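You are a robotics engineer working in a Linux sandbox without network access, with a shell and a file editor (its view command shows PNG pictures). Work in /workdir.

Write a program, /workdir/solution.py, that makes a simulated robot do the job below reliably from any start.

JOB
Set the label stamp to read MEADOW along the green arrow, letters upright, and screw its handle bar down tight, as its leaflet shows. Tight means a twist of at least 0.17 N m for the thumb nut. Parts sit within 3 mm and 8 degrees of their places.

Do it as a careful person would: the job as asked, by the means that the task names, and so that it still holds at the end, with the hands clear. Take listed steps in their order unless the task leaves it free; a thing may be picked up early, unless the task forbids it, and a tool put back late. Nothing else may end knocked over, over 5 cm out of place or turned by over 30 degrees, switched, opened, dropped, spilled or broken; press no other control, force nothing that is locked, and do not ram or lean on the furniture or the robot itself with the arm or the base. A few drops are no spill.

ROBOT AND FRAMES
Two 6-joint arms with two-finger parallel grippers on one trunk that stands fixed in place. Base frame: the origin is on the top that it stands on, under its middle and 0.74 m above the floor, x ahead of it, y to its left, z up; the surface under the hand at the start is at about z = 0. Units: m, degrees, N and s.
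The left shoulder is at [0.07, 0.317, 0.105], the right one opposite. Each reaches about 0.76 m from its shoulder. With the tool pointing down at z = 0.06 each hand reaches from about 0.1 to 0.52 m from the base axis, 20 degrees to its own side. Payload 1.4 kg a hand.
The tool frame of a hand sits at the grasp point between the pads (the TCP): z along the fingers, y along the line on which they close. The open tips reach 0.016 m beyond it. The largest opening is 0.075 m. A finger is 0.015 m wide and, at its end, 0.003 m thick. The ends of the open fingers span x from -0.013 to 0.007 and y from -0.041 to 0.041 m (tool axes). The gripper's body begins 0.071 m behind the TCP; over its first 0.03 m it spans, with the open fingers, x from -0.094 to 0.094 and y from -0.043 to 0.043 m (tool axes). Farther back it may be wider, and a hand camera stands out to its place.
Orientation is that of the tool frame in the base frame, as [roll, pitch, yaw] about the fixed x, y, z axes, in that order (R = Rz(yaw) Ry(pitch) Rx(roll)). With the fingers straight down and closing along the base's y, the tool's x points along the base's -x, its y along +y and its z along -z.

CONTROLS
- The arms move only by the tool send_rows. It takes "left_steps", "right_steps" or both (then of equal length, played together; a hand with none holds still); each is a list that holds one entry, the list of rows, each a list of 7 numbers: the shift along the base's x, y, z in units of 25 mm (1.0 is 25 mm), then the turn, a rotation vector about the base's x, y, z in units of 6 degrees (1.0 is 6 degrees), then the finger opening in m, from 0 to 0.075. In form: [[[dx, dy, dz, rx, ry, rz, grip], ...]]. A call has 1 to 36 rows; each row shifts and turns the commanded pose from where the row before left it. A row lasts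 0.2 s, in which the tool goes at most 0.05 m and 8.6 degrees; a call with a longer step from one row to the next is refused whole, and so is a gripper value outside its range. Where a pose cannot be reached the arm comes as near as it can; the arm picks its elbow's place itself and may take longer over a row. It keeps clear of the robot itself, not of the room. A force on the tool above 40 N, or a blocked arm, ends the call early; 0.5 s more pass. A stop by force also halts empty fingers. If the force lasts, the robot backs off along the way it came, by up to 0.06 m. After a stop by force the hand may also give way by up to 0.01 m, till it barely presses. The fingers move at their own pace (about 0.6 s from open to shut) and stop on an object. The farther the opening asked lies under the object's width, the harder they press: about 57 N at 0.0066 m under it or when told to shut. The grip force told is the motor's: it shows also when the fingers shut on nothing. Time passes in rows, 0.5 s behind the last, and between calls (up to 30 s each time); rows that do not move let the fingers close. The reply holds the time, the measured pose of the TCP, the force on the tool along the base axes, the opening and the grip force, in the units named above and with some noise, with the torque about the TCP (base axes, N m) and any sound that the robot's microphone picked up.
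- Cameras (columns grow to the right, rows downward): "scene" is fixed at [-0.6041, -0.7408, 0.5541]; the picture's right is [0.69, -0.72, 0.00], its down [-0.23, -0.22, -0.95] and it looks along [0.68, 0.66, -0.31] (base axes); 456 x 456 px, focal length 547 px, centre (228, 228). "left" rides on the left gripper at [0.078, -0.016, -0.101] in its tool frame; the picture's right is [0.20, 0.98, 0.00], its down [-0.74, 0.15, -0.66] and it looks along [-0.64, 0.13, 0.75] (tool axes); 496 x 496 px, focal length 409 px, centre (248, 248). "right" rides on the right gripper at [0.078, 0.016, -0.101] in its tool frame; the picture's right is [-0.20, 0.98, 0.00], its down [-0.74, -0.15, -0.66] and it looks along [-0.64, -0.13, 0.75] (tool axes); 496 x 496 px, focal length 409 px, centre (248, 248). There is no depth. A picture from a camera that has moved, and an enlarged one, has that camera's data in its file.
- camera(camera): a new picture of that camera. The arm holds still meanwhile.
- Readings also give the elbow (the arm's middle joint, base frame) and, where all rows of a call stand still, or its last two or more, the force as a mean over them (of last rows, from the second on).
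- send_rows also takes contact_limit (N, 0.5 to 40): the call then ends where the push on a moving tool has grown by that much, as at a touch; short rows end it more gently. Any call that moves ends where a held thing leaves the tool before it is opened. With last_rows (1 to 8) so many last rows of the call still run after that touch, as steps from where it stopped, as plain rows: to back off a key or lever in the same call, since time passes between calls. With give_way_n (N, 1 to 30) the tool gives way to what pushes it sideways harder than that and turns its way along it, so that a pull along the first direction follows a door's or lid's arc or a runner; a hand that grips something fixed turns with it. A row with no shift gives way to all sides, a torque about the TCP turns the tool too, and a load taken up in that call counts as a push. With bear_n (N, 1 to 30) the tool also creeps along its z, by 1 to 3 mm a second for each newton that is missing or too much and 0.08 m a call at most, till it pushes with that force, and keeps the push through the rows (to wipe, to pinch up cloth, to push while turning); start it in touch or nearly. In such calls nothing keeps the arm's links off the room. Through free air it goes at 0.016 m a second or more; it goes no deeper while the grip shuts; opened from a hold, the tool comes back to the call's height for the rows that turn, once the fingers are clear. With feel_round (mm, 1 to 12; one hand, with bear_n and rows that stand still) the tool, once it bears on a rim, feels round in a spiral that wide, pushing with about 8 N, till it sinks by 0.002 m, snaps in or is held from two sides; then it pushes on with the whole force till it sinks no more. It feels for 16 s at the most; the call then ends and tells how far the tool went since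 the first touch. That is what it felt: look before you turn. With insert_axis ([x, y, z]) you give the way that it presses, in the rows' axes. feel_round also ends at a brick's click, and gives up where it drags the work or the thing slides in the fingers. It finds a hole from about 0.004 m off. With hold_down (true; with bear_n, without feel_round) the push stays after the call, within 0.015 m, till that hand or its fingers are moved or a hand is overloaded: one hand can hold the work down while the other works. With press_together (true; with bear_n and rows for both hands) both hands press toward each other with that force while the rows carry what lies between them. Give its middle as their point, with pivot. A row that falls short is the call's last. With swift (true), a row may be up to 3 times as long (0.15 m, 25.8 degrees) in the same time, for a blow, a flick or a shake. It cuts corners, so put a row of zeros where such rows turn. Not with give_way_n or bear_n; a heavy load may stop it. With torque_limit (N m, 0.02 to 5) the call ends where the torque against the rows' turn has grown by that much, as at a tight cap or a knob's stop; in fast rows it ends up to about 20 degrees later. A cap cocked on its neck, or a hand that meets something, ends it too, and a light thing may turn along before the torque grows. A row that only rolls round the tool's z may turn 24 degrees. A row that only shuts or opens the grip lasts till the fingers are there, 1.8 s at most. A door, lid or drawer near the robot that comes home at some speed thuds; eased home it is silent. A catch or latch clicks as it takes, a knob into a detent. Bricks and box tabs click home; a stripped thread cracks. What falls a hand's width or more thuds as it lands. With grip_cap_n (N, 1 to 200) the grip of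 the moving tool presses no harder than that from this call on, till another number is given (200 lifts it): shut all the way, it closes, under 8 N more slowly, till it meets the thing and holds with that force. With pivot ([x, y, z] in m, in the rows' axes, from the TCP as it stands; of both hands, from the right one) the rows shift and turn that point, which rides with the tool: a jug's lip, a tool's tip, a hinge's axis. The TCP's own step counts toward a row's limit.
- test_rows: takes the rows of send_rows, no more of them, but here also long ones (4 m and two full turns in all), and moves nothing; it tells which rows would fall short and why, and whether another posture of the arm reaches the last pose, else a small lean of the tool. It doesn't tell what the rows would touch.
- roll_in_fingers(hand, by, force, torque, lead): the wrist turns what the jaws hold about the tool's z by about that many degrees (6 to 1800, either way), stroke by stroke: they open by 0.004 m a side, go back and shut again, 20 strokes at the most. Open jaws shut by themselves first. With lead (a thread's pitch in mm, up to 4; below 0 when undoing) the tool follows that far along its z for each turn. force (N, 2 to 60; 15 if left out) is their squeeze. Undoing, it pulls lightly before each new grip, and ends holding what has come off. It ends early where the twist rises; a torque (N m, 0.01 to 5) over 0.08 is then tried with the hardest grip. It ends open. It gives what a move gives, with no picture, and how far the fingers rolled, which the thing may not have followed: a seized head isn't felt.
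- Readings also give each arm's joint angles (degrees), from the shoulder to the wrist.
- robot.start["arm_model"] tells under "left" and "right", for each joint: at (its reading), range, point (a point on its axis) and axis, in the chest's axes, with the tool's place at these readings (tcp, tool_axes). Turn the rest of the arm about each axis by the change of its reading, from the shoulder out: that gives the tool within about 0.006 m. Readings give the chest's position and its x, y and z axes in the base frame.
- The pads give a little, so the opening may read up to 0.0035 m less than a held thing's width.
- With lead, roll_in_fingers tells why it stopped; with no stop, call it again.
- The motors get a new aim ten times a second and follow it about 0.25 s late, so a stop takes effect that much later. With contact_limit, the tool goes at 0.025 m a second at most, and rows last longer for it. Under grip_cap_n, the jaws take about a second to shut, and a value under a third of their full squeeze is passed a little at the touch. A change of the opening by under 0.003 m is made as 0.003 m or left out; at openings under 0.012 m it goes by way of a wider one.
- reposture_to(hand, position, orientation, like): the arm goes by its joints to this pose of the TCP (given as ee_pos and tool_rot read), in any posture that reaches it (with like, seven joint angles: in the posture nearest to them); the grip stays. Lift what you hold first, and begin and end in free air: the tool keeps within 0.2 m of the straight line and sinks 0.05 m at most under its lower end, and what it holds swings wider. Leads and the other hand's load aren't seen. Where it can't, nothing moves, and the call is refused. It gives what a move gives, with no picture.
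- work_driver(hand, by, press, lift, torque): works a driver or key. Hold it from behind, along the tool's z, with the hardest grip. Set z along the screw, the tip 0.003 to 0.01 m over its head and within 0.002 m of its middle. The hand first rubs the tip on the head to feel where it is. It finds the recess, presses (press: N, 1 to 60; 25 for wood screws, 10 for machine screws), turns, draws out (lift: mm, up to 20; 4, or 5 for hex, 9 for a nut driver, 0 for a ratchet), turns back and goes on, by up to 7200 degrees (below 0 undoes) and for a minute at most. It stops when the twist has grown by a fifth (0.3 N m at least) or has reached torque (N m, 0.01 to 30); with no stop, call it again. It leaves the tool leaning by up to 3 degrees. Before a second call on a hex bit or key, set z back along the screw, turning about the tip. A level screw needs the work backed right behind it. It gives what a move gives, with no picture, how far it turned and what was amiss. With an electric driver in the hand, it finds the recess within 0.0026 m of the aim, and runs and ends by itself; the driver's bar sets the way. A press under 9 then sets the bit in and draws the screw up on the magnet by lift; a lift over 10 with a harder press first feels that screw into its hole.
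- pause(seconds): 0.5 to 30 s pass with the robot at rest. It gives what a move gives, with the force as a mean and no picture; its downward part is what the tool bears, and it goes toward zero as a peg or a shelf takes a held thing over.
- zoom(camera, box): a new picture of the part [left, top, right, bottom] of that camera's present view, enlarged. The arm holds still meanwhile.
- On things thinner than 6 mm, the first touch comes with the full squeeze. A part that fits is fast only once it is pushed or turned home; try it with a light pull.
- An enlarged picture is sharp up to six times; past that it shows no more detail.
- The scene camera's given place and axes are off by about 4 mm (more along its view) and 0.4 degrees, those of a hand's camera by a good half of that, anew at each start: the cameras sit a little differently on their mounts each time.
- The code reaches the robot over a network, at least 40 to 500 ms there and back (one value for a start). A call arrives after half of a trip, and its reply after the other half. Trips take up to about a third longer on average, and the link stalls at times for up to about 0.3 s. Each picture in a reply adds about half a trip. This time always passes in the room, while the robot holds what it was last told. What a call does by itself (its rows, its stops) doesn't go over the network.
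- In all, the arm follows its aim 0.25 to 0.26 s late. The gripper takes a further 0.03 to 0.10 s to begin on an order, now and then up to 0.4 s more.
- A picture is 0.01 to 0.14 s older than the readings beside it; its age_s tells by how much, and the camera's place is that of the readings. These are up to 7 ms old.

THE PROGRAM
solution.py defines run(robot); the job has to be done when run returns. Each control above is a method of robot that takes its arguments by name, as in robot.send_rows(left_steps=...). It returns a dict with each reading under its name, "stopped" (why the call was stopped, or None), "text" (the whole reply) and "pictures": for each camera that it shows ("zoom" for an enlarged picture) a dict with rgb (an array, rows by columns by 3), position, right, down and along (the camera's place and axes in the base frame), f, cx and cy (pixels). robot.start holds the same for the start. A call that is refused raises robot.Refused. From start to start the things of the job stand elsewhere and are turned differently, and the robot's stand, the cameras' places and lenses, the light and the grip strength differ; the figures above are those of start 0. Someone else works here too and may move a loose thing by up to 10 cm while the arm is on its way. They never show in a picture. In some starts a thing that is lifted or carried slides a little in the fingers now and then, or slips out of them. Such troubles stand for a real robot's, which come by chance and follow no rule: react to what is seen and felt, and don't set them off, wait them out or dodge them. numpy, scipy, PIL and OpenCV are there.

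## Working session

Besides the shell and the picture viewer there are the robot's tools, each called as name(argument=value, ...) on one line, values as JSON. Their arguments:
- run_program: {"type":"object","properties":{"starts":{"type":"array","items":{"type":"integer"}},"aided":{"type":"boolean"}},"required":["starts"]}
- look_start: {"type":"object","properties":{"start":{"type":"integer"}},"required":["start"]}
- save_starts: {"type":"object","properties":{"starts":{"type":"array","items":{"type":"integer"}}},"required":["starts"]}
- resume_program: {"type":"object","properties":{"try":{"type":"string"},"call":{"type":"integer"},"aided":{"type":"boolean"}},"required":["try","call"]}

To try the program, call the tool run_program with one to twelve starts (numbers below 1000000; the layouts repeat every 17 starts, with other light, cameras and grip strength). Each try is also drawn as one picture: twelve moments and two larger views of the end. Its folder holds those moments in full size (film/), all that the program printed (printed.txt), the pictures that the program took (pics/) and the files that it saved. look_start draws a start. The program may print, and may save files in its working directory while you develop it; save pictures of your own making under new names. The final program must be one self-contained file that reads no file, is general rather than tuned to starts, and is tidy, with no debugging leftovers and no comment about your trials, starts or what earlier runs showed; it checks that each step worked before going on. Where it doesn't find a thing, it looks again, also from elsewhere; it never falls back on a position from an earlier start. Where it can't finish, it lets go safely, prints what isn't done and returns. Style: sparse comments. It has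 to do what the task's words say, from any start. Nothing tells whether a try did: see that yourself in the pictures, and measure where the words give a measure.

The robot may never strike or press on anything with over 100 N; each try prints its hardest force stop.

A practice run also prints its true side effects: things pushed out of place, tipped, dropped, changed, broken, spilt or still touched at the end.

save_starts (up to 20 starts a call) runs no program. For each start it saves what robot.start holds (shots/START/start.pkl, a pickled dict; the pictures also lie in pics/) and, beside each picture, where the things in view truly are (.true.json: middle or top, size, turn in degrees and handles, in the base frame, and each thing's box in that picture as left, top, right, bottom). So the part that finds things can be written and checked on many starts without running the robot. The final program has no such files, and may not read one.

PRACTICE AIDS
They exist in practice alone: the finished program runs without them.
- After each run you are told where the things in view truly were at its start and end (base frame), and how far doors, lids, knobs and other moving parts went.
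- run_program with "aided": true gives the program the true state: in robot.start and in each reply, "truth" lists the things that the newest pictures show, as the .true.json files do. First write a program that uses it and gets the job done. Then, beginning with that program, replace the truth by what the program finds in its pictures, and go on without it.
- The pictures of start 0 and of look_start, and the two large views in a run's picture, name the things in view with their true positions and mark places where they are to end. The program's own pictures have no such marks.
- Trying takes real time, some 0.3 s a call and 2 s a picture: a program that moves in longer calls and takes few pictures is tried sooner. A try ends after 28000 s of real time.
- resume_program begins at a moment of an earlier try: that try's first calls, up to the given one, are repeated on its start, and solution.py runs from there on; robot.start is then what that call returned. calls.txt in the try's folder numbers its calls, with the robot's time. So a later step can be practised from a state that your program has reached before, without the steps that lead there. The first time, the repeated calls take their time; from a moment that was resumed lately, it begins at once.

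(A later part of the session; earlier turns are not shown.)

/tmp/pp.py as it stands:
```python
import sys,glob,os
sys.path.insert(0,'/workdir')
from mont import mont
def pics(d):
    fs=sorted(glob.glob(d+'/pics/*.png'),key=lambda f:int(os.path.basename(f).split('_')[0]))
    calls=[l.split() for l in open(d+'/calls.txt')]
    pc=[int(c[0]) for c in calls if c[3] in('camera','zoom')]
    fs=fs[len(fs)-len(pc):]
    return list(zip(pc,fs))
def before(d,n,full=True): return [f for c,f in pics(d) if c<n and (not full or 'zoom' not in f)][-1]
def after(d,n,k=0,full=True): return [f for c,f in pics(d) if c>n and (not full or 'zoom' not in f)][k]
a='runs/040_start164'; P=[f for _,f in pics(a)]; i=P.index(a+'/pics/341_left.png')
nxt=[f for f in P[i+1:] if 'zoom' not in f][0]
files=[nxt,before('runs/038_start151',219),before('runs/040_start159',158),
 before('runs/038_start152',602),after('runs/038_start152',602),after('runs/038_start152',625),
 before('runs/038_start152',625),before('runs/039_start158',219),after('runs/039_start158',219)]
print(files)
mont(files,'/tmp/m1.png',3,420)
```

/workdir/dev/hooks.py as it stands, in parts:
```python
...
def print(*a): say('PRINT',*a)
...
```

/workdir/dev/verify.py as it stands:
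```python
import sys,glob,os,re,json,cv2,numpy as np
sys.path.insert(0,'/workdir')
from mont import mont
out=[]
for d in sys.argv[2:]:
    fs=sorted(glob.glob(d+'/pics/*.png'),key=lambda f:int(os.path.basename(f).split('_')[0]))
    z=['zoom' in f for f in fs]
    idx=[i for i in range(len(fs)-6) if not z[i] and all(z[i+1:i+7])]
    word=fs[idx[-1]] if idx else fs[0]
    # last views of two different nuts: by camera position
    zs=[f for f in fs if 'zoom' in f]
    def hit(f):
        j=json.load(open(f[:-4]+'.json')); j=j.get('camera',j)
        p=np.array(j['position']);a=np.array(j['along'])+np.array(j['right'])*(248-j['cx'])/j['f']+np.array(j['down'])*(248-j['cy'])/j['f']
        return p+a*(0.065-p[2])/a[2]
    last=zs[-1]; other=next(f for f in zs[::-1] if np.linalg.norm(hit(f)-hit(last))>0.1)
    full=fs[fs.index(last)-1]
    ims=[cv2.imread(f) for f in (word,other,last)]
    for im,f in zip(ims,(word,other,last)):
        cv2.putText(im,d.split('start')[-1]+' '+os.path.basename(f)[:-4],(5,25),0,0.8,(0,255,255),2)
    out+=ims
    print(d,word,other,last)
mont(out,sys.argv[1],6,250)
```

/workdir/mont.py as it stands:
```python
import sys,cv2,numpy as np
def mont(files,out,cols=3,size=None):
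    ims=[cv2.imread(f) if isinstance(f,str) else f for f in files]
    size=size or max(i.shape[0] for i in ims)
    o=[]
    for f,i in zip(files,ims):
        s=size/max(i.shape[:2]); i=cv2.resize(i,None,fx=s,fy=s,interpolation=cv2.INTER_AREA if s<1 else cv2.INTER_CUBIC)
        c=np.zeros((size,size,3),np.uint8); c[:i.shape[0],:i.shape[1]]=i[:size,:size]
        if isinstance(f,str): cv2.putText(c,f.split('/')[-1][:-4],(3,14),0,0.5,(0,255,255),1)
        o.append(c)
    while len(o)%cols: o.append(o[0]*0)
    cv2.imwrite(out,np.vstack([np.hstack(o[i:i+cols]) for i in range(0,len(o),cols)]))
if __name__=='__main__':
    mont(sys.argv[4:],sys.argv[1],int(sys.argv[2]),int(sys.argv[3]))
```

View /tmp/v1.png

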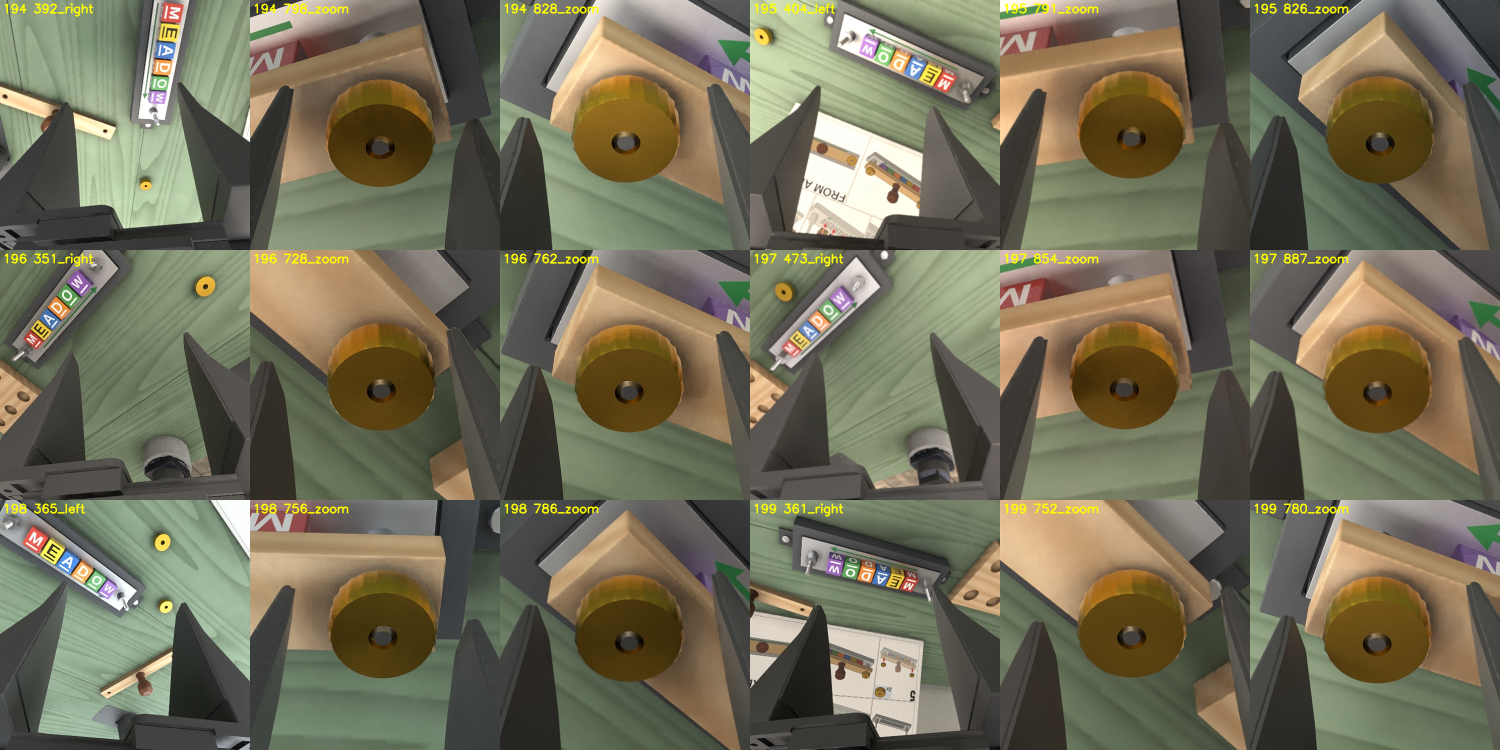

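```bash
cd /workdir && python3 - <<'E'
exec(open('/tmp/pp.py').read().split("a='runs")[0])
fs=[]
for s,n in ((194,565),(196,355),(197,359)):
    d=f'runs/055_start{s}'
    L=[l.split() for l in open(d+'/calls.txt')]
    print(s,' | '.join(f'{l[0]} {l[1]} {l[3]}' for l in L[n-8:n+4]))
    fs+=[before(d,n),after(d,n),after(d,n,1),after(d,n,2)]
print(fs); mont(fs,'/tmp/m1.png',4,360)
E
```

```text
194 558 963.4 camera | 559 965.1 send_rows | 560 966.8 send_rows | 561 968.3 send_rows | 562 969.8 send_rows | 563 971.7 send_rows | 564 973.8 send_rows | 565 975.5 pause | 566 976.8 send_rows | 567 977.8 reposture_to | 568 980.0 send_rows | 569 980.2 camera
196 348 661.0 send_rows | 349 663.5 send_rows | 350 664.0 camera | 351 664.8 zoom | 352 666.4 reposture_to | 353 667.0 test_rows | 354 674.8 send_rows | 355 676.9 pause | 356 678.7 send_rows | 357 680.0 reposture_to | 358 682.7 send_rows | 359 683.4 camera
197 352 636.2 send_rows | 353 638.6 send_rows | 354 639.1 camera | 355 639.7 zoom | 356 641.1 reposture_to | 357 641.6 test_rows | 358 645.8 send_rows | 359 647.7 pause | 360 649.4 send_rows | 361 650.6 reposture_to | 362 653.1 send_rows | 363 653.6 camera
['runs/055_start194/pics/611_right.png', 'runs/055_start194/pics/622_right.png', 'runs/055_start194/pics/631_right.png', 'runs/055_start194/pics/633_right.png', 'runs/055_start196/pics/398_right.png', 'runs/055_start196/pics/407_right.png', 'runs/055_start196/pics/411_right.png', 'runs/055_start196/pics/419_right.png', 'runs/055_start197/pics/402_right.png', 'runs/055_start197/pics/411_right.png', 'runs/055_start197/pics/420_right.png', 'runs/055_start197/pics/422_right.png']
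```

View /tmp/m1.png

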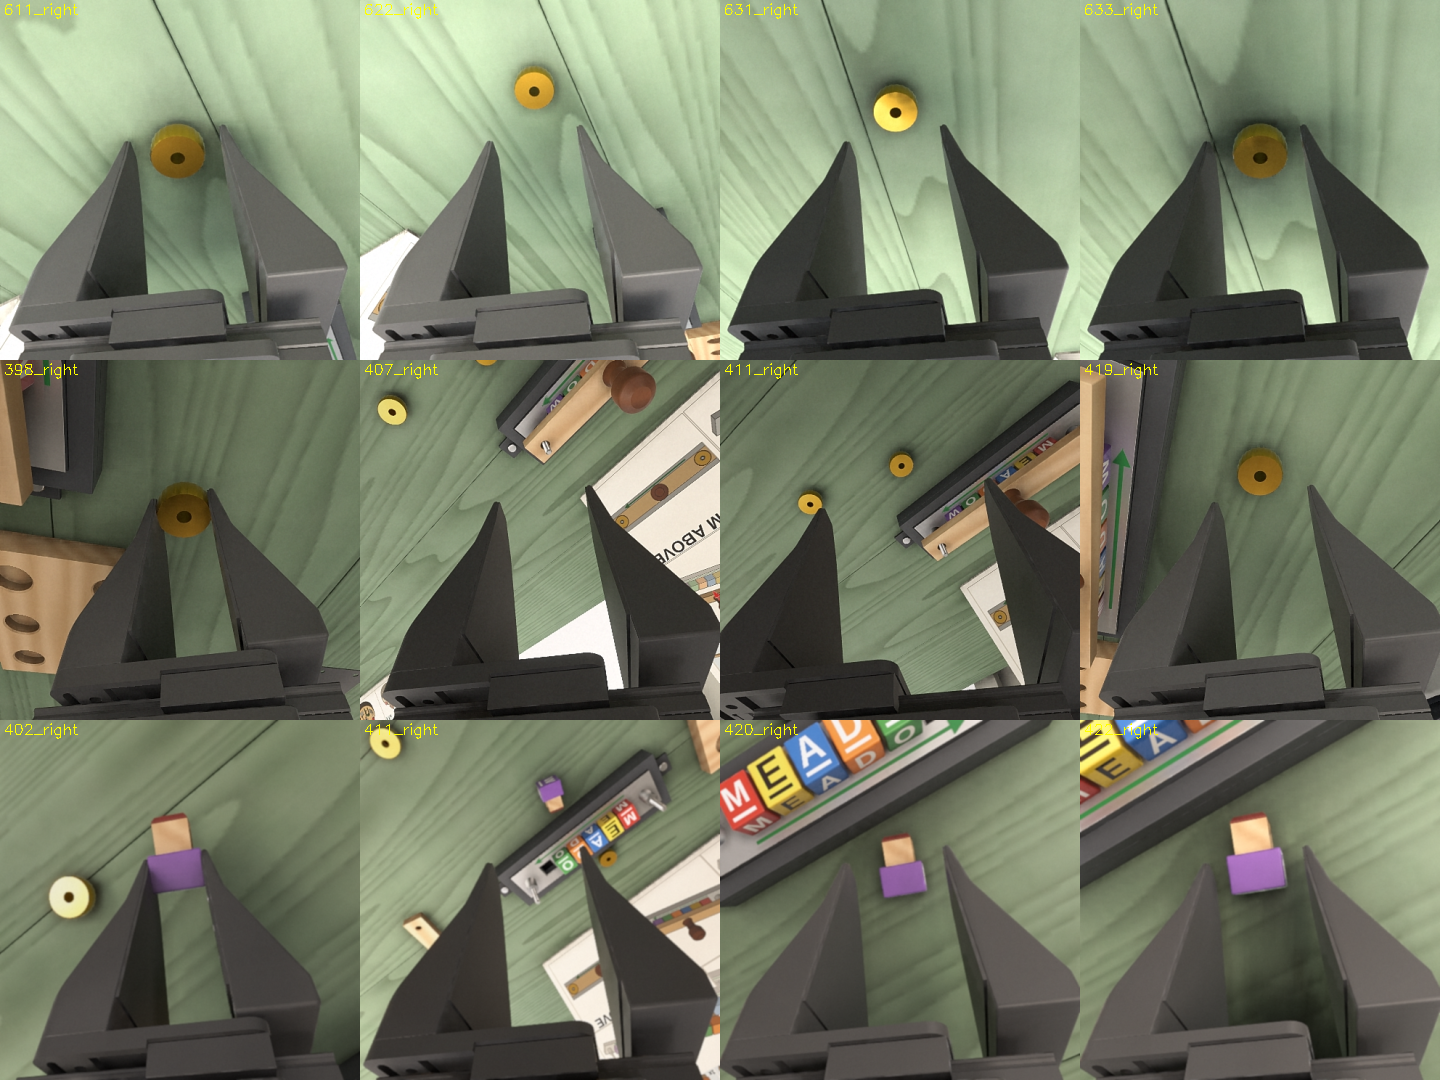

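run_program(starts=[200,201,202,203,204,205])

```text
start 200: the program ran to its end; ended at 1528 s after 793 calls; force stops 0; side effects: none; picture: runs/056_start200/film.png
truly, at the start (base frame, m): letter block middle [0.436, 0.177, 0.017], turned 23.0 degrees; letter block middle [0.162, 0.075, 0.017], turned 53.0 degrees; letter block middle [0.528, 0.117, 0.017], turned 20.0 degrees; letter block middle [0.421, -0.113, 0.017], turned -14.0 degrees; letter block middle [0.275, 0.034, 0.017], turned -44.0 degrees; letter block middle [0.27, -0.013, 0.017], turned -109.0 degrees; handle bar middle [0.189, -0.49, 0.032], turned 45.0 degrees; thumb nut middle [0.204, -0.011, 0.007], turned -175.0 degrees; thumb nut middle [0.199, -0.351, 0.007], turned -93.0 degrees; letter holder middle [0.337, 0.155, 0.009], turned -90.0 degrees; stamp frame middle [0.352, -0.09, 0.044], turned -90.0 degrees; stamp leaflet middle [0.631, -0.149, 0.133], turned -86.0 degrees; toadstool stem middle [0.242, -0.703, 0.033], turned -90.0 degrees
truly, at the end (base frame, m): letter block middle [0.352, -0.035, 0.028], turned -90.0 degrees; letter block middle [0.353, -0.057, 0.028], turned -90.0 degrees; letter block middle [0.352, -0.079, 0.028], turned -90.0 degrees; letter block middle [0.352, -0.102, 0.028], turned -90.0 degrees; letter block middle [0.352, -0.123, 0.028], turned -90.0 degrees; handle bar middle [0.351, -0.09, 0.077], turned 90.0 degrees; thumb nut middle [0.353, -0.005, 0.064], turned -14.0 degrees; toy lantern middle [0.242, -0.661, 0.049], turned -90.0 degrees; letter holder middle [0.337, 0.155, 0.009], turned -90.0 degrees; toadstool stem middle [0.242, -0.703, 0.033], turned -90.0 degrees; toadstool stem middle [0.242, -0.745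, 0.033], turned -90.0 degrees; toadstool cap middle [0.332, -0.69, 0.01], turned -90.0 degrees; peg holder middle [0.242, -0.745, 0.01], turned -90.0 degrees; chimney pot middle [0.242, -0.787, 0.027], turned -90.0 degrees; stamp frame middle [0.352, -0.09, 0.044], turned -90.0 degrees; toadstool cap middle [0.377, -0.75, 0.01], turned -90.0 degrees
Done: the stamp reads MEADOW and both thumb nuts are tight.

start 201: the program ran to its end; ended at 1330 s after 805 calls; force stops 0; side effects: none; picture: runs/056_start201/film.png
truly, at the start (base frame, m): letter block middle [0.226, 0.202, 0.017], turned 89.0 degrees; letter block middle [0.354, -0.2, 0.017], turned -38.0 degrees; letter block middle [0.591, -0.209, 0.017], turned -158.0 degrees; letter block middle [0.114, -0.07, 0.017], turned 140.0 degrees; letter block middle [0.249, -0.119, 0.017], turned 145.0 degrees; letter block middle [0.172, -0.134, 0.017], turned 43.0 degrees; handle bar middle [0.439, -0.447, 0.032], turned -75.0 degrees; thumb nut middle [0.505, -0.318, 0.007], turned 120.0 degrees; thumb nut middle [0.558, -0.259, 0.007], turned 177.0 degrees; stamp frame middle [0.419, -0.133, 0.044], turned -45.0 degrees; letter holder middle [0.235, 0.03, 0.009], turned -45.0 degrees; stamp leaflet middle [0.648, 0.007, 0.133], turned -48.0 degrees
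truly, at the end (base frame, m): letter block middle [0.379, -0.093, 0.028], turned -45.0 degrees; letter block middle [0.395, -0.109, 0.028], turned -46.0 degrees; letter block middle [0.411, -0.125, 0.028], turned -45.0 degrees; letter block middle [0.426, -0.14, 0.028], turned -45.0 degrees; letter block middle [0.442, -0.156, 0.028], turned -45.0 degrees; letter block middle [0.457, -0.171, 0.028], turned -45.0 degrees; handle bar middle [0.418, -0.132, 0.077], turned -45.0 degrees; thumb nut middle [0.359, -0.072, 0.064], turned -59.0 degrees; thumb nut middle [0.478, -0.193, 0.064], turned 160.0 degrees; plant feed carton middle [-0.122, 0.465, 0.01], turned -37.0 degrees; stamp frame middle [0.418, -0.133, 0.044], turned -45.0 degrees; letter holder middle [0.235, 0.03, 0.009], turned -45.0 degrees
Setback: the letter D is not where it was
Setback: the letter D is not where it was
Setback: the right arm stopped in row 7 (right hand): the held thing left the tool; the commanded pose is now the measured one
Done: the stamp reads MEADOW and both thumb nuts are tight.

start 202: the program ran to its end; ended at 1606 s after 725 calls; force stops 0; side effects: none; picture: runs/056_start202/film.png
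truly, at the start (base frame, m): letter block middle [0.352, 0.276, 0.017], turned -43.0 degrees; letter block middle [0.523, 0.238, 0.017], turned 61.0 degrees; letter block middle [0.226, 0.281, 0.017], turned 55.0 degrees; letter block middle [0.534, 0.163, 0.017], turned -33.0 degrees; letter block middle [0.446, 0.027, 0.017], turned 133.0 degrees; letter block middle [0.304, -0.178, 0.017], turned -169.0 degrees; handle bar middle [0.305, -0.344, 0.032], turned 11.0 degrees; thumb nut middle [0.435, -0.185, 0.007], turned 21.0 degrees; thumb nut middle [0.406, -0.471, 0.007], turned -26.0 degrees; letter holder middle [0.337, 0.155, 0.009], turned -90.0 degrees; stamp frame middle [0.352, -0.09, 0.044], turned -90.0 degrees; stamp leaflet middle [0.64, -0.082, 0.133], turned -91.0 degrees; toy lantern middle [0.242, -0.661, 0.049], turned -90.0 degrees; toadstool cap middle [0.332, -0.69, 0.01], turned -90.0 degrees; plant feed carton middle [0.392, 0.715, 0.01], turned -82.0 degrees; coir tablet middle [0.317, 0.72, 0.01], turned -90.0 degrees
truly, at the end (base frame, m): letter block middle [0.352, -0.034, 0.028], turned -90.0 degrees; letter block middle [0.353, -0.056, 0.028], turned -90.0 degrees; letter block middle [0.352, -0.078, 0.028], turned -90.0 degrees; letter block middle [0.352, -0.1, 0.028], turned -90.0 degrees; letter block middle [0.352, -0.122, 0.028], turned -90.0 degrees; letter block middle [0.351, -0.145, 0.028], turned -91.0 degrees; handle bar middle [0.352, -0.089, 0.077], turned 89.0 degrees; thumb nut middle [0.351, -0.175, 0.064], turned -172.0 degrees; toy lantern middle [0.242, -0.661, 0.049], turned -90.0 degrees; letter holder middle [0.337, 0.155, 0.009], turned -90.0 degrees; toadstool stem middle [0.242, -0.703, 0.033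], turned -90.0 degrees; toadstool cap middle [0.332, -0.69, 0.01], turned -90.0 degrees; toadstool stem middle [0.242, -0.745, 0.033], turned -90.0 degrees; peg holder middle [0.242, -0.745, 0.01], turned -90.0 degrees; stamp frame middle [0.352, -0.09, 0.044], turned -90.0 degrees; plant feed carton middle [0.392, 0.715, 0.01], turned -82.0 degrees
Done: the stamp reads MEADOW and both thumb nuts are tight.

start 203: the program ran to its end; ended at 1250 s after 712 calls; force stops 0; side effects: none; picture: runs/056_start203/film.png
truly, at the start (base frame, m): letter block middle [0.209, 0.34, 0.017], turned -81.0 degrees; letter block middle [0.441, 0.45, 0.017], turned 98.0 degrees; letter block middle [0.227, 0.124, 0.017], turned 176.0 degrees; letter block middle [0.437, 0.265, 0.017], turned -37.0 degrees; letter block middle [0.178, 0.021, 0.017], turned -36.0 degrees; handle bar middle [0.312, -0.315, 0.032], turned -27.0 degrees; thumb nut middle [0.428, -0.012, 0.007], turned 152.0 degrees; letter holder middle [0.337, 0.305, 0.009], turned -90.0 degrees; stamp leaflet middle [0.602, 0.158, 0.133], turned -79.0 degrees; stamp frame middle [0.352, 0.06, 0.044], turned -90.0 degrees; toy lantern middle [0.242, -0.511, 0.049], turned -90.0 degrees; toadstool stem middle [0.242, -0.553, 0.033], turned -90.0 degrees; peg holder middle [0.242, -0.595, 0.01], turned -90.0 degrees
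truly, at the end (base frame, m): letter block middle [0.352, 0.115, 0.028], turned -90.0 degrees; letter block middle [0.352, 0.092, 0.028], turned -90.0 degrees; letter block middle [0.352, 0.071, 0.028], turned -90.0 degrees; letter block middle [0.352, 0.048, 0.028], turned -90.0 degrees; handle bar middle [0.352, 0.059, 0.077], turned -90.0 degrees; thumb nut middle [0.351, -0.025, 0.064], turned 54.0 degrees; thumb nut middle [0.352, 0.145, 0.064], turned -74.0 degrees; toy lantern middle [0.242, -0.511, 0.049], turned -90.0 degrees; toadstool stem middle [0.242, -0.553, 0.033], turned -90.0 degrees; toadstool stem middle [0.242, -0.595, 0.033], turned -90.0 degrees; letter holder middle [0.337, 0.305, 0.009], turned -90.0 degrees; peg holder middle [0.242, -0.595, 0.01], turned -90.0 degrees; chimney pot middle [0.242, -0.637, 0.027], turned -90.0 degrees; toadstool stem middle [0.242, -0.679, 0.033], turned -90.0 degrees; toadstool cap middle [0.337, -0.665, 0.01], turned -90.0 degrees; stamp frame middle [0.352, 0.06, 0.044], turned -90.0 degrees
Done: the stamp reads MEADOW and both thumb nuts are tight.

start 204: the program ran to its end; ended at 1563 s after 966 calls; force stops 1, the hardest at 40 N; side effects: none; picture: runs/056_start204/film.png
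truly, at the start (base frame, m): letter block middle [0.273, 0.22, 0.017], turned -10.0 degrees; letter block middle [0.336, 0.51, 0.017], turned 122.0 degrees; letter block middle [0.203, 0.335, 0.017], turned -111.0 degrees; letter block middle [0.458, 0.279, 0.017], turned 119.0 degrees; letter block middle [0.208, 0.159, 0.017], turned -146.0 degrees; letter block middle [0.562, 0.443, 0.017], turned -125.0 degrees; handle bar middle [0.146, -0.076, 0.032], turned 62.0 degrees; thumb nut middle [0.218, 0.096, 0.007], turned -93.0 degrees; thumb nut middle [0.423, -0.019, 0.007], turned 94.0 degrees; letter holder middle [0.337, 0.405, 0.009], turned -90.0 degrees; moss tin middle [0.157, 0.965, 0.01], turned -70.0 degrees
truly, at the end (base frame, m): letter block middle [0.352, 0.215, 0.028], turned -90.0 degrees; letter block middle [0.352, 0.193, 0.028], turned -91.0 degrees; letter block middle [0.352, 0.171, 0.028], turned -90.0 degrees; letter block middle [0.352, 0.149, 0.028], turned -90.0 degrees; handle bar middle [0.351, 0.161, 0.077], turned 90.0 degrees; thumb nut middle [0.352, 0.245, 0.064], turned 119.0 degrees; thumb nut middle [0.351, 0.075, 0.064], turned 78.0 degrees; toy lantern middle [0.242, -0.411, 0.049], turned -90.0 degrees; toadstool stem middle [0.242, -0.453, 0.033], turned -90.0 degrees; toadstool stem middle [0.242, -0.495, 0.033], turned -90.0 degrees; peg holder middle [0.242, -0.495, 0.01], turned -90.0 degrees; chimney pot middle [0.242, -0.537, 0.027], turned -90.0 degrees; letter holder middle [0.337, 0.405, 0.009], turned -90.0 degrees; toadstool cap middle [0.332, -0.44, 0.01], turned -90.0 degrees; toadstool stem middle [0.242, -0.579, 0.033], turned -90.0 degrees; toadstool cap middle [0.337, -0.565, 0.01], turned -90.0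 degrees
Setback: the letter M is not where it was
Setback: the left arm stopped in row 5 (left hand): the held thing left the tool; the commanded pose is now the measured one
Setback: the letter E is not where it was
Setback: the left arm stopped in row 1 (left hand): the force on the tool passed its limit at 40 N (the readings are from after the stop); the commanded pose is now the measured one
Setback: the left arm stopped in row 8 (left hand): the held thing left the tool; the commanded pose is now the measured one
Setback: the letter W is not where it was
Setback: the left arm stopped in row 5 (left hand): the held thing left the tool; the commanded pose is now the measured one
Setback: the left arm stopped in row 5 (left hand): the held thing left the tool; the commanded pose is now the measured one
Done: the stamp reads MEADOW and both thumb nuts are tight.

start 205: the program ran to its end; ended at 1534 s after 840 calls; force stops 0; side effects: none; picture: runs/056_start205/film.png
truly, at the start (base frame, m): letter block middle [0.451, -0.013, 0.017], turned 80.0 degrees; letter block middle [0.48, 0.28, 0.017], turned 85.0 degrees; letter block middle [0.472, 0.222, 0.017], turned 166.0 degrees; letter block middle [0.531, 0.35, 0.017], turned -127.0 degrees; handle bar middle [0.348, -0.338, 0.032], turned 150.0 degrees; thumb nut middle [0.333, -0.118, 0.007], turned -135.0 degrees; thumb nut middle [0.21, -0.189, 0.007], turned 148.0 degrees; letter holder middle [0.337, 0.305, 0.009], turned -90.0 degrees; stamp frame middle [0.352, 0.06, 0.044], turned -90.0 degrees; toadstool cap middle [0.332, -0.54, 0.01], turned -90.0 degrees; stamp leaflet middle [0.629, 0.065, 0.133], turned -89.0 degrees; toadstool cap middle [0.377, -0.6, 0.01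], turned -90.0 degrees; peg holder middle [0.242, -0.595, 0.01], turned -90.0 degrees; toadstool cap middle [0.337, -0.665, 0.01], turned -90.0 degrees
truly, at the end (base frame, m): letter block middle [0.352, 0.116, 0.028], turned -90.0 degrees; letter block middle [0.352, 0.094, 0.028], turned -90.0 degrees; letter block middle [0.352, 0.071, 0.028], turned -90.0 degrees; letter block middle [0.352, 0.049, 0.028], turned -90.0 degrees; letter block middle [0.351, 0.005, 0.028], turned -90.0 degrees; handle bar middle [0.352, 0.06, 0.077], turned 89.0 degrees; thumb nut middle [0.352, 0.145, 0.064], turned -132.0 degrees; thumb nut middle [0.351, -0.025, 0.064], turned -124.0 degrees; toy lantern middle [0.242, -0.511, 0.049], turned -90.0 degrees; toadstool stem middle [0.242, -0.553, 0.033], turned -90.0 degrees; toadstool stem middle [0.242, -0.595, 0.033], turned -90.0 degrees; letter holder middle [0.337, 0.305, 0.009], turned -90.0 degrees; peg holder middle [0.242, -0.595, 0.01], turned -90.0 degrees; toadstool cap middle [0.332, -0.54, 0.01], turned -90.0 degrees; chimney pot middle [0.242, -0.637, 0.027], turned -90.0 degrees; toadstool stem middle [0.242, -0.679, 0.033], turned -90.0 degrees
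Done: the stamp reads MEADOW and both thumb nuts are tight.
```

```bash
cd /workdir && python3 dev/verify.py /tmp/v1.png runs/056_start* >/dev/null; for s in 204; do echo $s $(grep pause runs/056_start$s/calls.txt | awk '{printf "%s ", $1}'); done; python3 - <<'E'
exec(open('/tmp/pp.py').read().split("a='runs")[0])
d='runs/056_start204'
L=[l.split() for l in open(d+'/calls.txt')]
p=[int(l[0]) for l in L if l[3]=='pause'][:8]
fs=[]
for n in p:
    print(n,' | '.join(f'{l[0]} {l[1]} {l[3][:6]}' for l in L[n-7:n+1]))
    fs+=[before(d,n),after(d,n)]
print(fs); mont(fs,'/tmp/m1.png',4,360)
E
```

```text
204 157 235 271 368 458 470 580 597 758 760 938 940 960
157 151 218.3 test_r | 152 218.4 test_r | 153 219.2 repost | 154 219.3 test_r | 155 225.0 send_r | 156 225.1 camera | 157 226.8 pause | 158 226.9 camera
235 229 328.7 send_r | 230 328.8 camera | 231 328.9 zoom | 232 329.8 repost | 233 329.9 test_r | 234 331.7 send_r | 235 333.3 pause | 236 334.7 send_r
271 265 373.8 test_r | 266 374.6 repost | 267 374.7 test_r | 268 382.6 send_r | 269 387.2 send_r | 270 387.2 camera | 271 389.0 pause | 272 389.1 camera
368 362 493.5 camera | 363 493.6 zoom | 364 497.6 send_r | 365 497.7 camera | 366 497.9 zoom | 367 498.9 send_r | 368 500.5 pause | 369 501.5 repost
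458 452 611.1 send_r | 453 611.2 camera | 454 611.3 zoom | 455 612.2 repost | 456 612.3 test_r | 457 614.5 send_r | 458 616.1 pause | 459 617.3 send_r
470 464 625.9 test_r | 465 626.0 test_r | 466 626.8 repost | 467 626.9 test_r | 468 631.3 send_r | 469 631.4 camera | 470 633.2 pause | 471 633.3 camera
580 574 764.3 send_r | 575 764.4 camera | 576 764.5 zoom | 577 765.4 repost | 578 765.5 test_r | 579 767.3 send_r | 580 768.9 pause | 581 770.3 send_r
597 591 777.3 camera | 592 779.9 send_r | 593 780.0 camera | 594 781.6 send_r | 595 783.4 send_r | 596 785.0 send_r | 597 786.5 pause | 598 787.9 send_r
['runs/056_start204/pics/183_left.png', 'runs/056_start204/pics/185_left.png', 'runs/056_start204/pics/263_left.png', 'runs/056_start204/pics/273_left.png', 'runs/056_start204/pics/307_left.png', 'runs/056_start204/pics/309_left.png', 'runs/056_start204/pics/406_left.png', 'runs/056_start204/pics/413_left.png', 'runs/056_start204/pics/498_left.png', 'runs/056_start204/pics/507_left.png', 'runs/056_start204/pics/515_left.png', 'runs/056_start204/pics/517_left.png', 'runs/056_start204/pics/624_left.png', 'runs/056_start204/pics/633_left.png', 'runs/056_start204/pics/643_left.png', 'runs/056_start204/pics/651_left.png']
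```

View /tmp/v1.png

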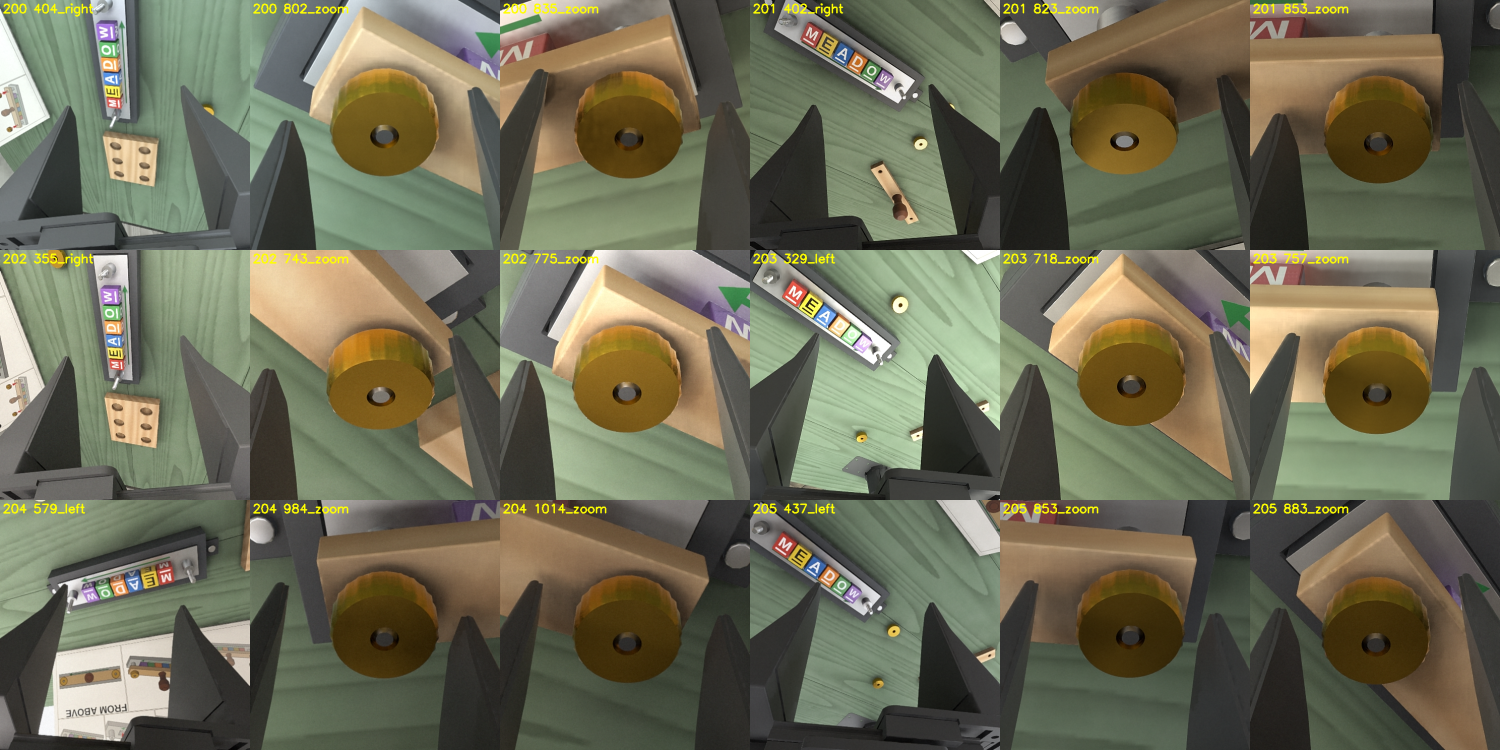

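View /tmp/m1.png

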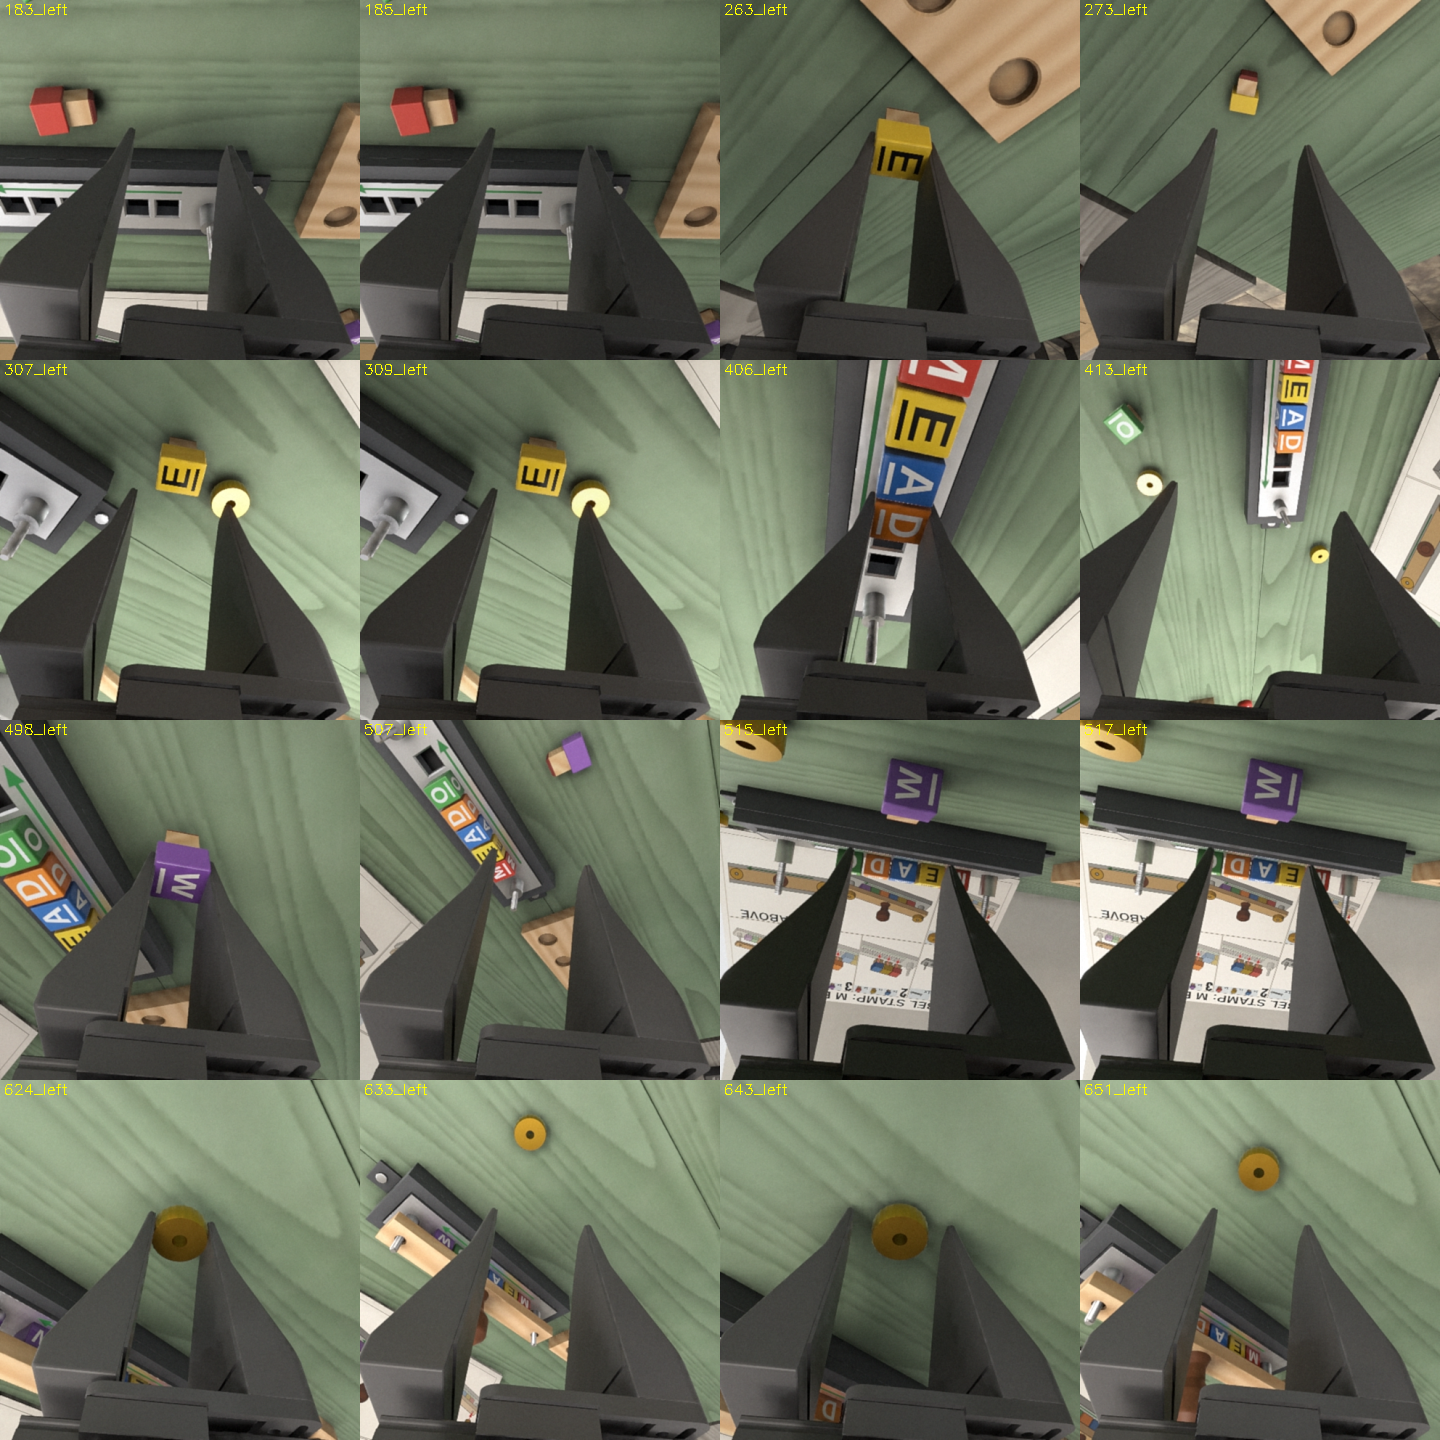

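run_program(starts=[31006,47212,58919,120444,333331,777001])

```text
start 31006: the program ran to its end; ended at 1513 s after 733 calls; force stops 0; side effects: none; picture: runs/057_start31006/film.png
truly, at the start (base frame, m): letter block middle [0.352, 0.276, 0.017], turned -43.0 degrees; letter block middle [0.523, 0.238, 0.017], turned 61.0 degrees; letter block middle [0.534, 0.163, 0.017], turned -33.0 degrees; letter block middle [0.446, 0.027, 0.017], turned 133.0 degrees; letter block middle [0.304, -0.178, 0.017], turned -169.0 degrees; handle bar middle [0.305, -0.344, 0.032], turned 11.0 degrees; thumb nut middle [0.435, -0.185, 0.007], turned 21.0 degrees; thumb nut middle [0.406, -0.471, 0.007], turned -26.0 degrees; letter holder middle [0.337, 0.155, 0.009], turned -90.0 degrees; stamp frame middle [0.352, -0.09, 0.044], turned -90.0 degrees; stamp leaflet middle [0.64, -0.082, 0.133], turned -91.0 degrees; toy lantern middle [0.242, -0.661, 0.049], turned -90.0 degrees; plant feed carton middle [0.392, 0.715, 0.01], turned -82.0 degrees
truly, at the end (base frame, m): letter block middle [0.353, -0.034, 0.028], turned -91.0 degrees; letter block middle [0.352, -0.079, 0.028], turned -90.0 degrees; letter block middle [0.352, -0.1, 0.028], turned -91.0 degrees; letter block middle [0.352, -0.122, 0.028], turned -91.0 degrees; letter block middle [0.352, -0.145, 0.028], turned -90.0 degrees; handle bar middle [0.352, -0.089, 0.077], turned 89.0 degrees; thumb nut middle [0.352, -0.175, 0.064], turned -171.0 degrees; thumb nut middle [0.353, -0.005, 0.064], turned -140.0 degrees; toy lantern middle [0.242, -0.661, 0.049], turned -90.0 degrees; letter holder middle [0.337, 0.155, 0.009], turned -90.0 degrees; toadstool stem middle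 [0.242, -0.703, 0.033], turned -90.0 degrees; moss tin middle [0.157, 0.715, 0.01], turned -70.0 degrees; charcoal carton middle [0.237, 0.715, 0.01], turned -96.0 degrees; toadstool cap middle [0.332, -0.69, 0.01], turned -90.0 degrees; toadstool stem middle [0.242, -0.745, 0.033], turned -90.0 degrees; peg holder middle [0.242, -0.745, 0.01], turned -90.0 degrees
Done: the stamp reads MEADOW and both thumb nuts are tight.

start 47212: the program ran to its end; ended at 1273 s after 765 calls; force stops 0; side effects: none; picture: runs/057_start47212/film.png
truly, at the start (base frame, m): letter block middle [0.222, 0.006, 0.017], turned -42.0 degrees; letter block middle [0.435, 0.194, 0.017], turned -25.0 degrees; letter block middle [0.504, 0.286, 0.017], turned -177.0 degrees; letter block middle [0.207, 0.236, 0.017], turned -161.0 degrees; letter block middle [0.382, 0.4, 0.017], turned 54.0 degrees; handle bar middle [0.162, -0.215, 0.032], turned 89.0 degrees; thumb nut middle [0.446, 0.04, 0.007], turned -173.0 degrees; letter holder middle [0.337, 0.205, 0.009], turned -90.0 degrees; stamp frame middle [0.352, -0.04, 0.044], turned -90.0 degrees; stamp leaflet middle [0.591, 0.013, 0.133], turned -93.0 degrees
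truly, at the end (base frame, m): letter block middle [0.352, 0.016, 0.028], turned -90.0 degrees; letter block middle [0.352, -0.007, 0.028], turned -90.0 degrees; letter block middle [0.352, -0.028, 0.028], turned -90.0 degrees; letter block middle [0.352, -0.05, 0.028], turned -90.0 degrees; letter block middle [0.352, -0.095, 0.028], turned -90.0 degrees; handle bar middle [0.352, -0.04, 0.077], turned 90.0 degrees; thumb nut middle [0.352, 0.045, 0.064], turned -68.0 degrees; thumb nut middle [0.351, -0.125, 0.064], turned -14.0 degrees; toy lantern middle [0.242, -0.611, 0.049], turned -90.0 degrees; toadstool stem middle [0.242, -0.653, 0.033], turned -90.0 degrees; letter holder middle [0.337, 0.205, 0.009], turned -90.0 degrees; toadstool stem middle [0.242, -0.695, 0.033], turned -90.0 degrees; toadstool cap middle [0.332, -0.64, 0.01], turned -90.0 degrees; peg holder middle [0.242, -0.695, 0.01], turned -90.0 degrees; chimney pot middle [0.242, -0.737, 0.027], turned -90.0 degrees; moss tin middle [0.157, 0.765, 0.01], turned -70.0 degrees
Setback: the letter W is not where it was
Done: the stamp reads MEADOW and both thumb nuts are tight.

start 58919: the program ran to its end; ended at 1365 s after 781 calls; force stops 0; side effects: none; picture: runs/057_start58919/film.png
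truly, at the start (base frame, m): letter block middle [0.226, 0.202, 0.017], turned 89.0 degrees; letter block middle [0.354, -0.2, 0.017], turned -38.0 degrees; letter block middle [0.591, -0.209, 0.017], turned -158.0 degrees; letter block middle [0.114, -0.07, 0.017], turned 140.0 degrees; letter block middle [0.249, -0.119, 0.017], turned 145.0 degrees; letter block middle [0.172, -0.134, 0.017], turned 43.0 degrees; handle bar middle [0.439, -0.447, 0.032], turned -75.0 degrees; thumb nut middle [0.505, -0.318, 0.007], turned 120.0 degrees; thumb nut middle [0.558, -0.259, 0.007], turned 177.0 degrees; stamp frame middle [0.419, -0.133, 0.044], turned -45.0 degrees; letter holder middle [0.235, 0.03, 0.009], turned -45.0 degrees; stamp leaflet middle [0.648, 0.007, 0.133], turned -48.0 degrees
truly, at the end (base frame, m): letter block middle [0.38, -0.094, 0.028], turned -46.0 degrees; letter block middle [0.396, -0.11, 0.028], turned -45.0 degrees; letter block middle [0.411, -0.125, 0.028], turned -45.0 degrees; letter block middle [0.427, -0.141, 0.028], turned -45.0 degrees; letter block middle [0.442, -0.156, 0.028], turned -45.0 degrees; letter block middle [0.457, -0.172, 0.028], turned -45.0 degrees; handle bar middle [0.418, -0.133, 0.077], turned -45.0 degrees; thumb nut middle [0.359, -0.073, 0.064], turned -33.0 degrees; thumb nut middle [0.479, -0.194, 0.064], turned 12.0 degrees; stamp frame middle [0.419, -0.133, 0.044], turned -45.0 degrees; letter holder middle [0.235, 0.03, 0.009], turned -45.0 degrees
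Done: the stamp reads MEADOW and both thumb nuts are tight.

start 120444: the program ran to its end; ended at 1356 s after 753 calls; force stops 0; side effects: none; picture: runs/057_start120444/film.png
truly, at the start (base frame, m): letter block middle [0.209, 0.34, 0.017], turned -81.0 degrees; letter block middle [0.441, 0.45, 0.017], turned 98.0 degrees; letter block middle [0.239, -0.017, 0.017], turned -38.0 degrees; letter block middle [0.227, 0.124, 0.017], turned 176.0 degrees; letter block middle [0.437, 0.265, 0.017], turned -37.0 degrees; letter block middle [0.178, 0.021, 0.017], turned -36.0 degrees; handle bar middle [0.312, -0.315, 0.032], turned -27.0 degrees; thumb nut middle [0.162, -0.157, 0.007], turned -23.0 degrees; thumb nut middle [0.428, -0.012, 0.007], turned 152.0 degrees; letter holder middle [0.337, 0.305, 0.009], turned -90.0 degrees; stamp leaflet middle [0.602, 0.158, 0.133], turned -79.0 degrees; stamp frame middle [0.352, 0.06, 0.044], turned -90.0 degrees; toy lantern middle [0.242, -0.511, 0.049], turned -90.0 degrees; toadstool cap middle [0.332, -0.54, 0.01], turned -90.0 degrees; toadstool stem middle [0.242, -0.553, 0.033], turned -90.0 degrees; toadstool cap middle [0.377, -0.6, 0.01], turned -90.0 degrees
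truly, at the end (base frame, m): letter block middle [0.352, 0.115, 0.028], turned -90.0 degrees; letter block middle [0.352, 0.093, 0.028], turned -90.0 degrees; letter block middle [0.352, 0.071, 0.028], turned -91.0 degrees; letter block middle [0.352, 0.049, 0.028], turned -91.0 degrees; letter block middle [0.352, 0.027, 0.028], turned -90.0 degrees; letter block middle [0.352, 0.005, 0.028], turned -90.0 degrees; handle bar middle [0.352, 0.059, 0.077], turned -90.0 degrees; thumb nut middle [0.352, -0.025, 0.064], turned 31.0 degrees; thumb nut middle [0.353, 0.145, 0.064], turned 135.0 degrees; toy lantern middle [0.242, -0.511, 0.049], turned -90.0 degrees; toadstool stem middle [0.242, -0.553, 0.033], turned -90.0 degrees; toadstool stem middle [0.242, -0.595, 0.033], turned -90.0 degrees; letter holder middle [0.337, 0.305, 0.009], turned -90.0 degrees; peg holder middle [0.242, -0.595, 0.01], turned -90.0 degrees; toadstool cap middle [0.332, -0.54, 0.01], turned -90.0 degrees; chimney pot middle [0.242, -0.637, 0.027], turned -90.0 degrees
Setback: the letter D is not where it was
Done: the stamp reads MEADOW and both thumb nuts are tight.

start 333331: the program ran to its end; ended at 1567 s after 769 calls; force stops 0; side effects: none; picture: runs/057_start333331/film.png
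truly, at the start (base frame, m): letter block middle [0.176, 0.205, 0.017], turned 129.0 degrees; letter block middle [0.263, -0.014, 0.017], turned -140.0 degrees; letter block middle [0.228, -0.129, 0.017], turned 17.0 degrees; letter block middle [0.443, 0.042, 0.017], turned 22.0 degrees; letter block middle [0.228, 0.022, 0.01], turned 21.0 degrees; letter block middle [0.448, -0.097, 0.017], turned 131.0 degrees; handle bar middle [0.463, -0.318, 0.032], turned -103.0 degrees; thumb nut middle [0.33, -0.339, 0.007], turned -121.0 degrees; thumb nut middle [0.275, -0.431, 0.007], turned -32.0 degrees; stamp frame middle [0.352, -0.14, 0.044], turned -90.0 degrees; letter holder middle [0.333, 0.099, 0.009], turned -93.0 degrees; stamp leaflet middle [0.617, -0.17, 0.133], turned -92.0 degrees; coir tablet middle [0.317, 0.67, 0.01], turned -90.0 degrees; charcoal carton middle [0.237, 0.665, 0.01], turned -96.0 degrees
truly, at the end (base frame, m): letter block middle [0.352, -0.085, 0.028], turned -90.0 degrees; letter block middle [0.352, -0.107, 0.028], turned -90.0 degrees; letter block middle [0.352, -0.128, 0.028], turned -90.0 degrees; letter block middle [0.352, -0.151, 0.028], turned -90.0 degrees; letter block middle [0.352, -0.173, 0.028], turned -90.0 degrees; letter block middle [0.352, -0.195, 0.028], turned -90.0 degrees; handle bar middle [0.352, -0.14, 0.077], turned -91.0 degrees; thumb nut middle [0.352, -0.055, 0.064], turned -23.0 degrees; thumb nut middle [0.351, -0.225, 0.064], turned 1.0 degrees; moss tin middle [0.157, 0.665, 0.01], turned -70.0 degrees; charcoal carton middle [0.237, 0.665, 0.01], turned -96.0 degrees; toy lantern middle [0.242, -0.711, 0.049], turned -90.0 degrees; coir tablet middle [0.317, 0.67, 0.01], turned -90.0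 degrees; stamp frame middle [0.352, -0.14, 0.044], turned -90.0 degrees; letter holder middle [0.333, 0.099, 0.009], turned -93.0 degrees; plant feed carton middle [0.392, 0.665, 0.01], turned -82.0 degrees
Setback: the thumb nut 2 is not where it was
Done: the stamp reads MEADOW and both thumb nuts are tight.

start 777001: the program ran to its end; ended at 1615 s after 795 calls; force stops 0; side effects: none; picture: runs/057_start777001/film.png
truly, at the start (base frame, m): letter block middle [0.209, 0.34, 0.017], turned -81.0 degrees; letter block middle [0.441, 0.45, 0.017], turned 98.0 degrees; letter block middle [0.239, -0.017, 0.017], turned -38.0 degrees; letter block middle [0.227, 0.124, 0.017], turned 176.0 degrees; letter block middle [0.437, 0.265, 0.017], turned -37.0 degrees; letter block middle [0.178, 0.021, 0.017], turned -36.0 degrees; handle bar middle [0.312, -0.315, 0.032], turned -27.0 degrees; thumb nut middle [0.162, -0.157, 0.007], turned -23.0 degrees; thumb nut middle [0.428, -0.012, 0.007], turned 152.0 degrees; letter holder middle [0.337, 0.305, 0.009], turned -90.0 degrees; stamp leaflet middle [0.602, 0.158, 0.133], turned -79.0 degrees; stamp frame middle [0.352, 0.06, 0.044], turned -90.0 degrees; toy lantern middle [0.242, -0.511, 0.049], turned -90.0 degrees
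truly, at the end (base frame, m): letter block middle [0.352, 0.115, 0.028], turned -90.0 degrees; letter block middle [0.352, 0.093, 0.028], turned -90.0 degrees; letter block middle [0.352, 0.071, 0.028], turned -90.0 degrees; letter block middle [0.352, 0.049, 0.028], turned -90.0 degrees; handle bar middle [0.352, 0.06, 0.077], turned 90.0 degrees; thumb nut middle [0.352, -0.025, 0.064], turned -160.0 degrees; thumb nut middle [0.353, 0.145, 0.064], turned -70.0 degrees; toy lantern middle [0.242, -0.511, 0.049], turned -90.0 degrees; toadstool stem middle [0.242, -0.553, 0.033], turned -90.0 degrees; toadstool stem middle [0.242, -0.595, 0.033], turned -90.0 degrees; letter holder middle [0.337, 0.305, 0.009], turned -90.0 degrees; peg holder middle [0.242, -0.595, 0.01], turned -90.0 degrees; chimney pot middle [0.242, -0.637, 0.027], turned -90.0 degrees; toadstool stem middle [0.242, -0.679, 0.033], turned -90.0 degrees; toadstool cap middle [0.337, -0.665, 0.01], turned -90.0 degrees; stamp frame middle [0.352, 0.06, 0.044], turned -90.0 degrees
Setback: the right arm stopped in row 5 (right hand): the held thing left the tool; the commanded pose is now the measured one
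Done: the stamp reads MEADOW and both thumb nuts are tight.
```

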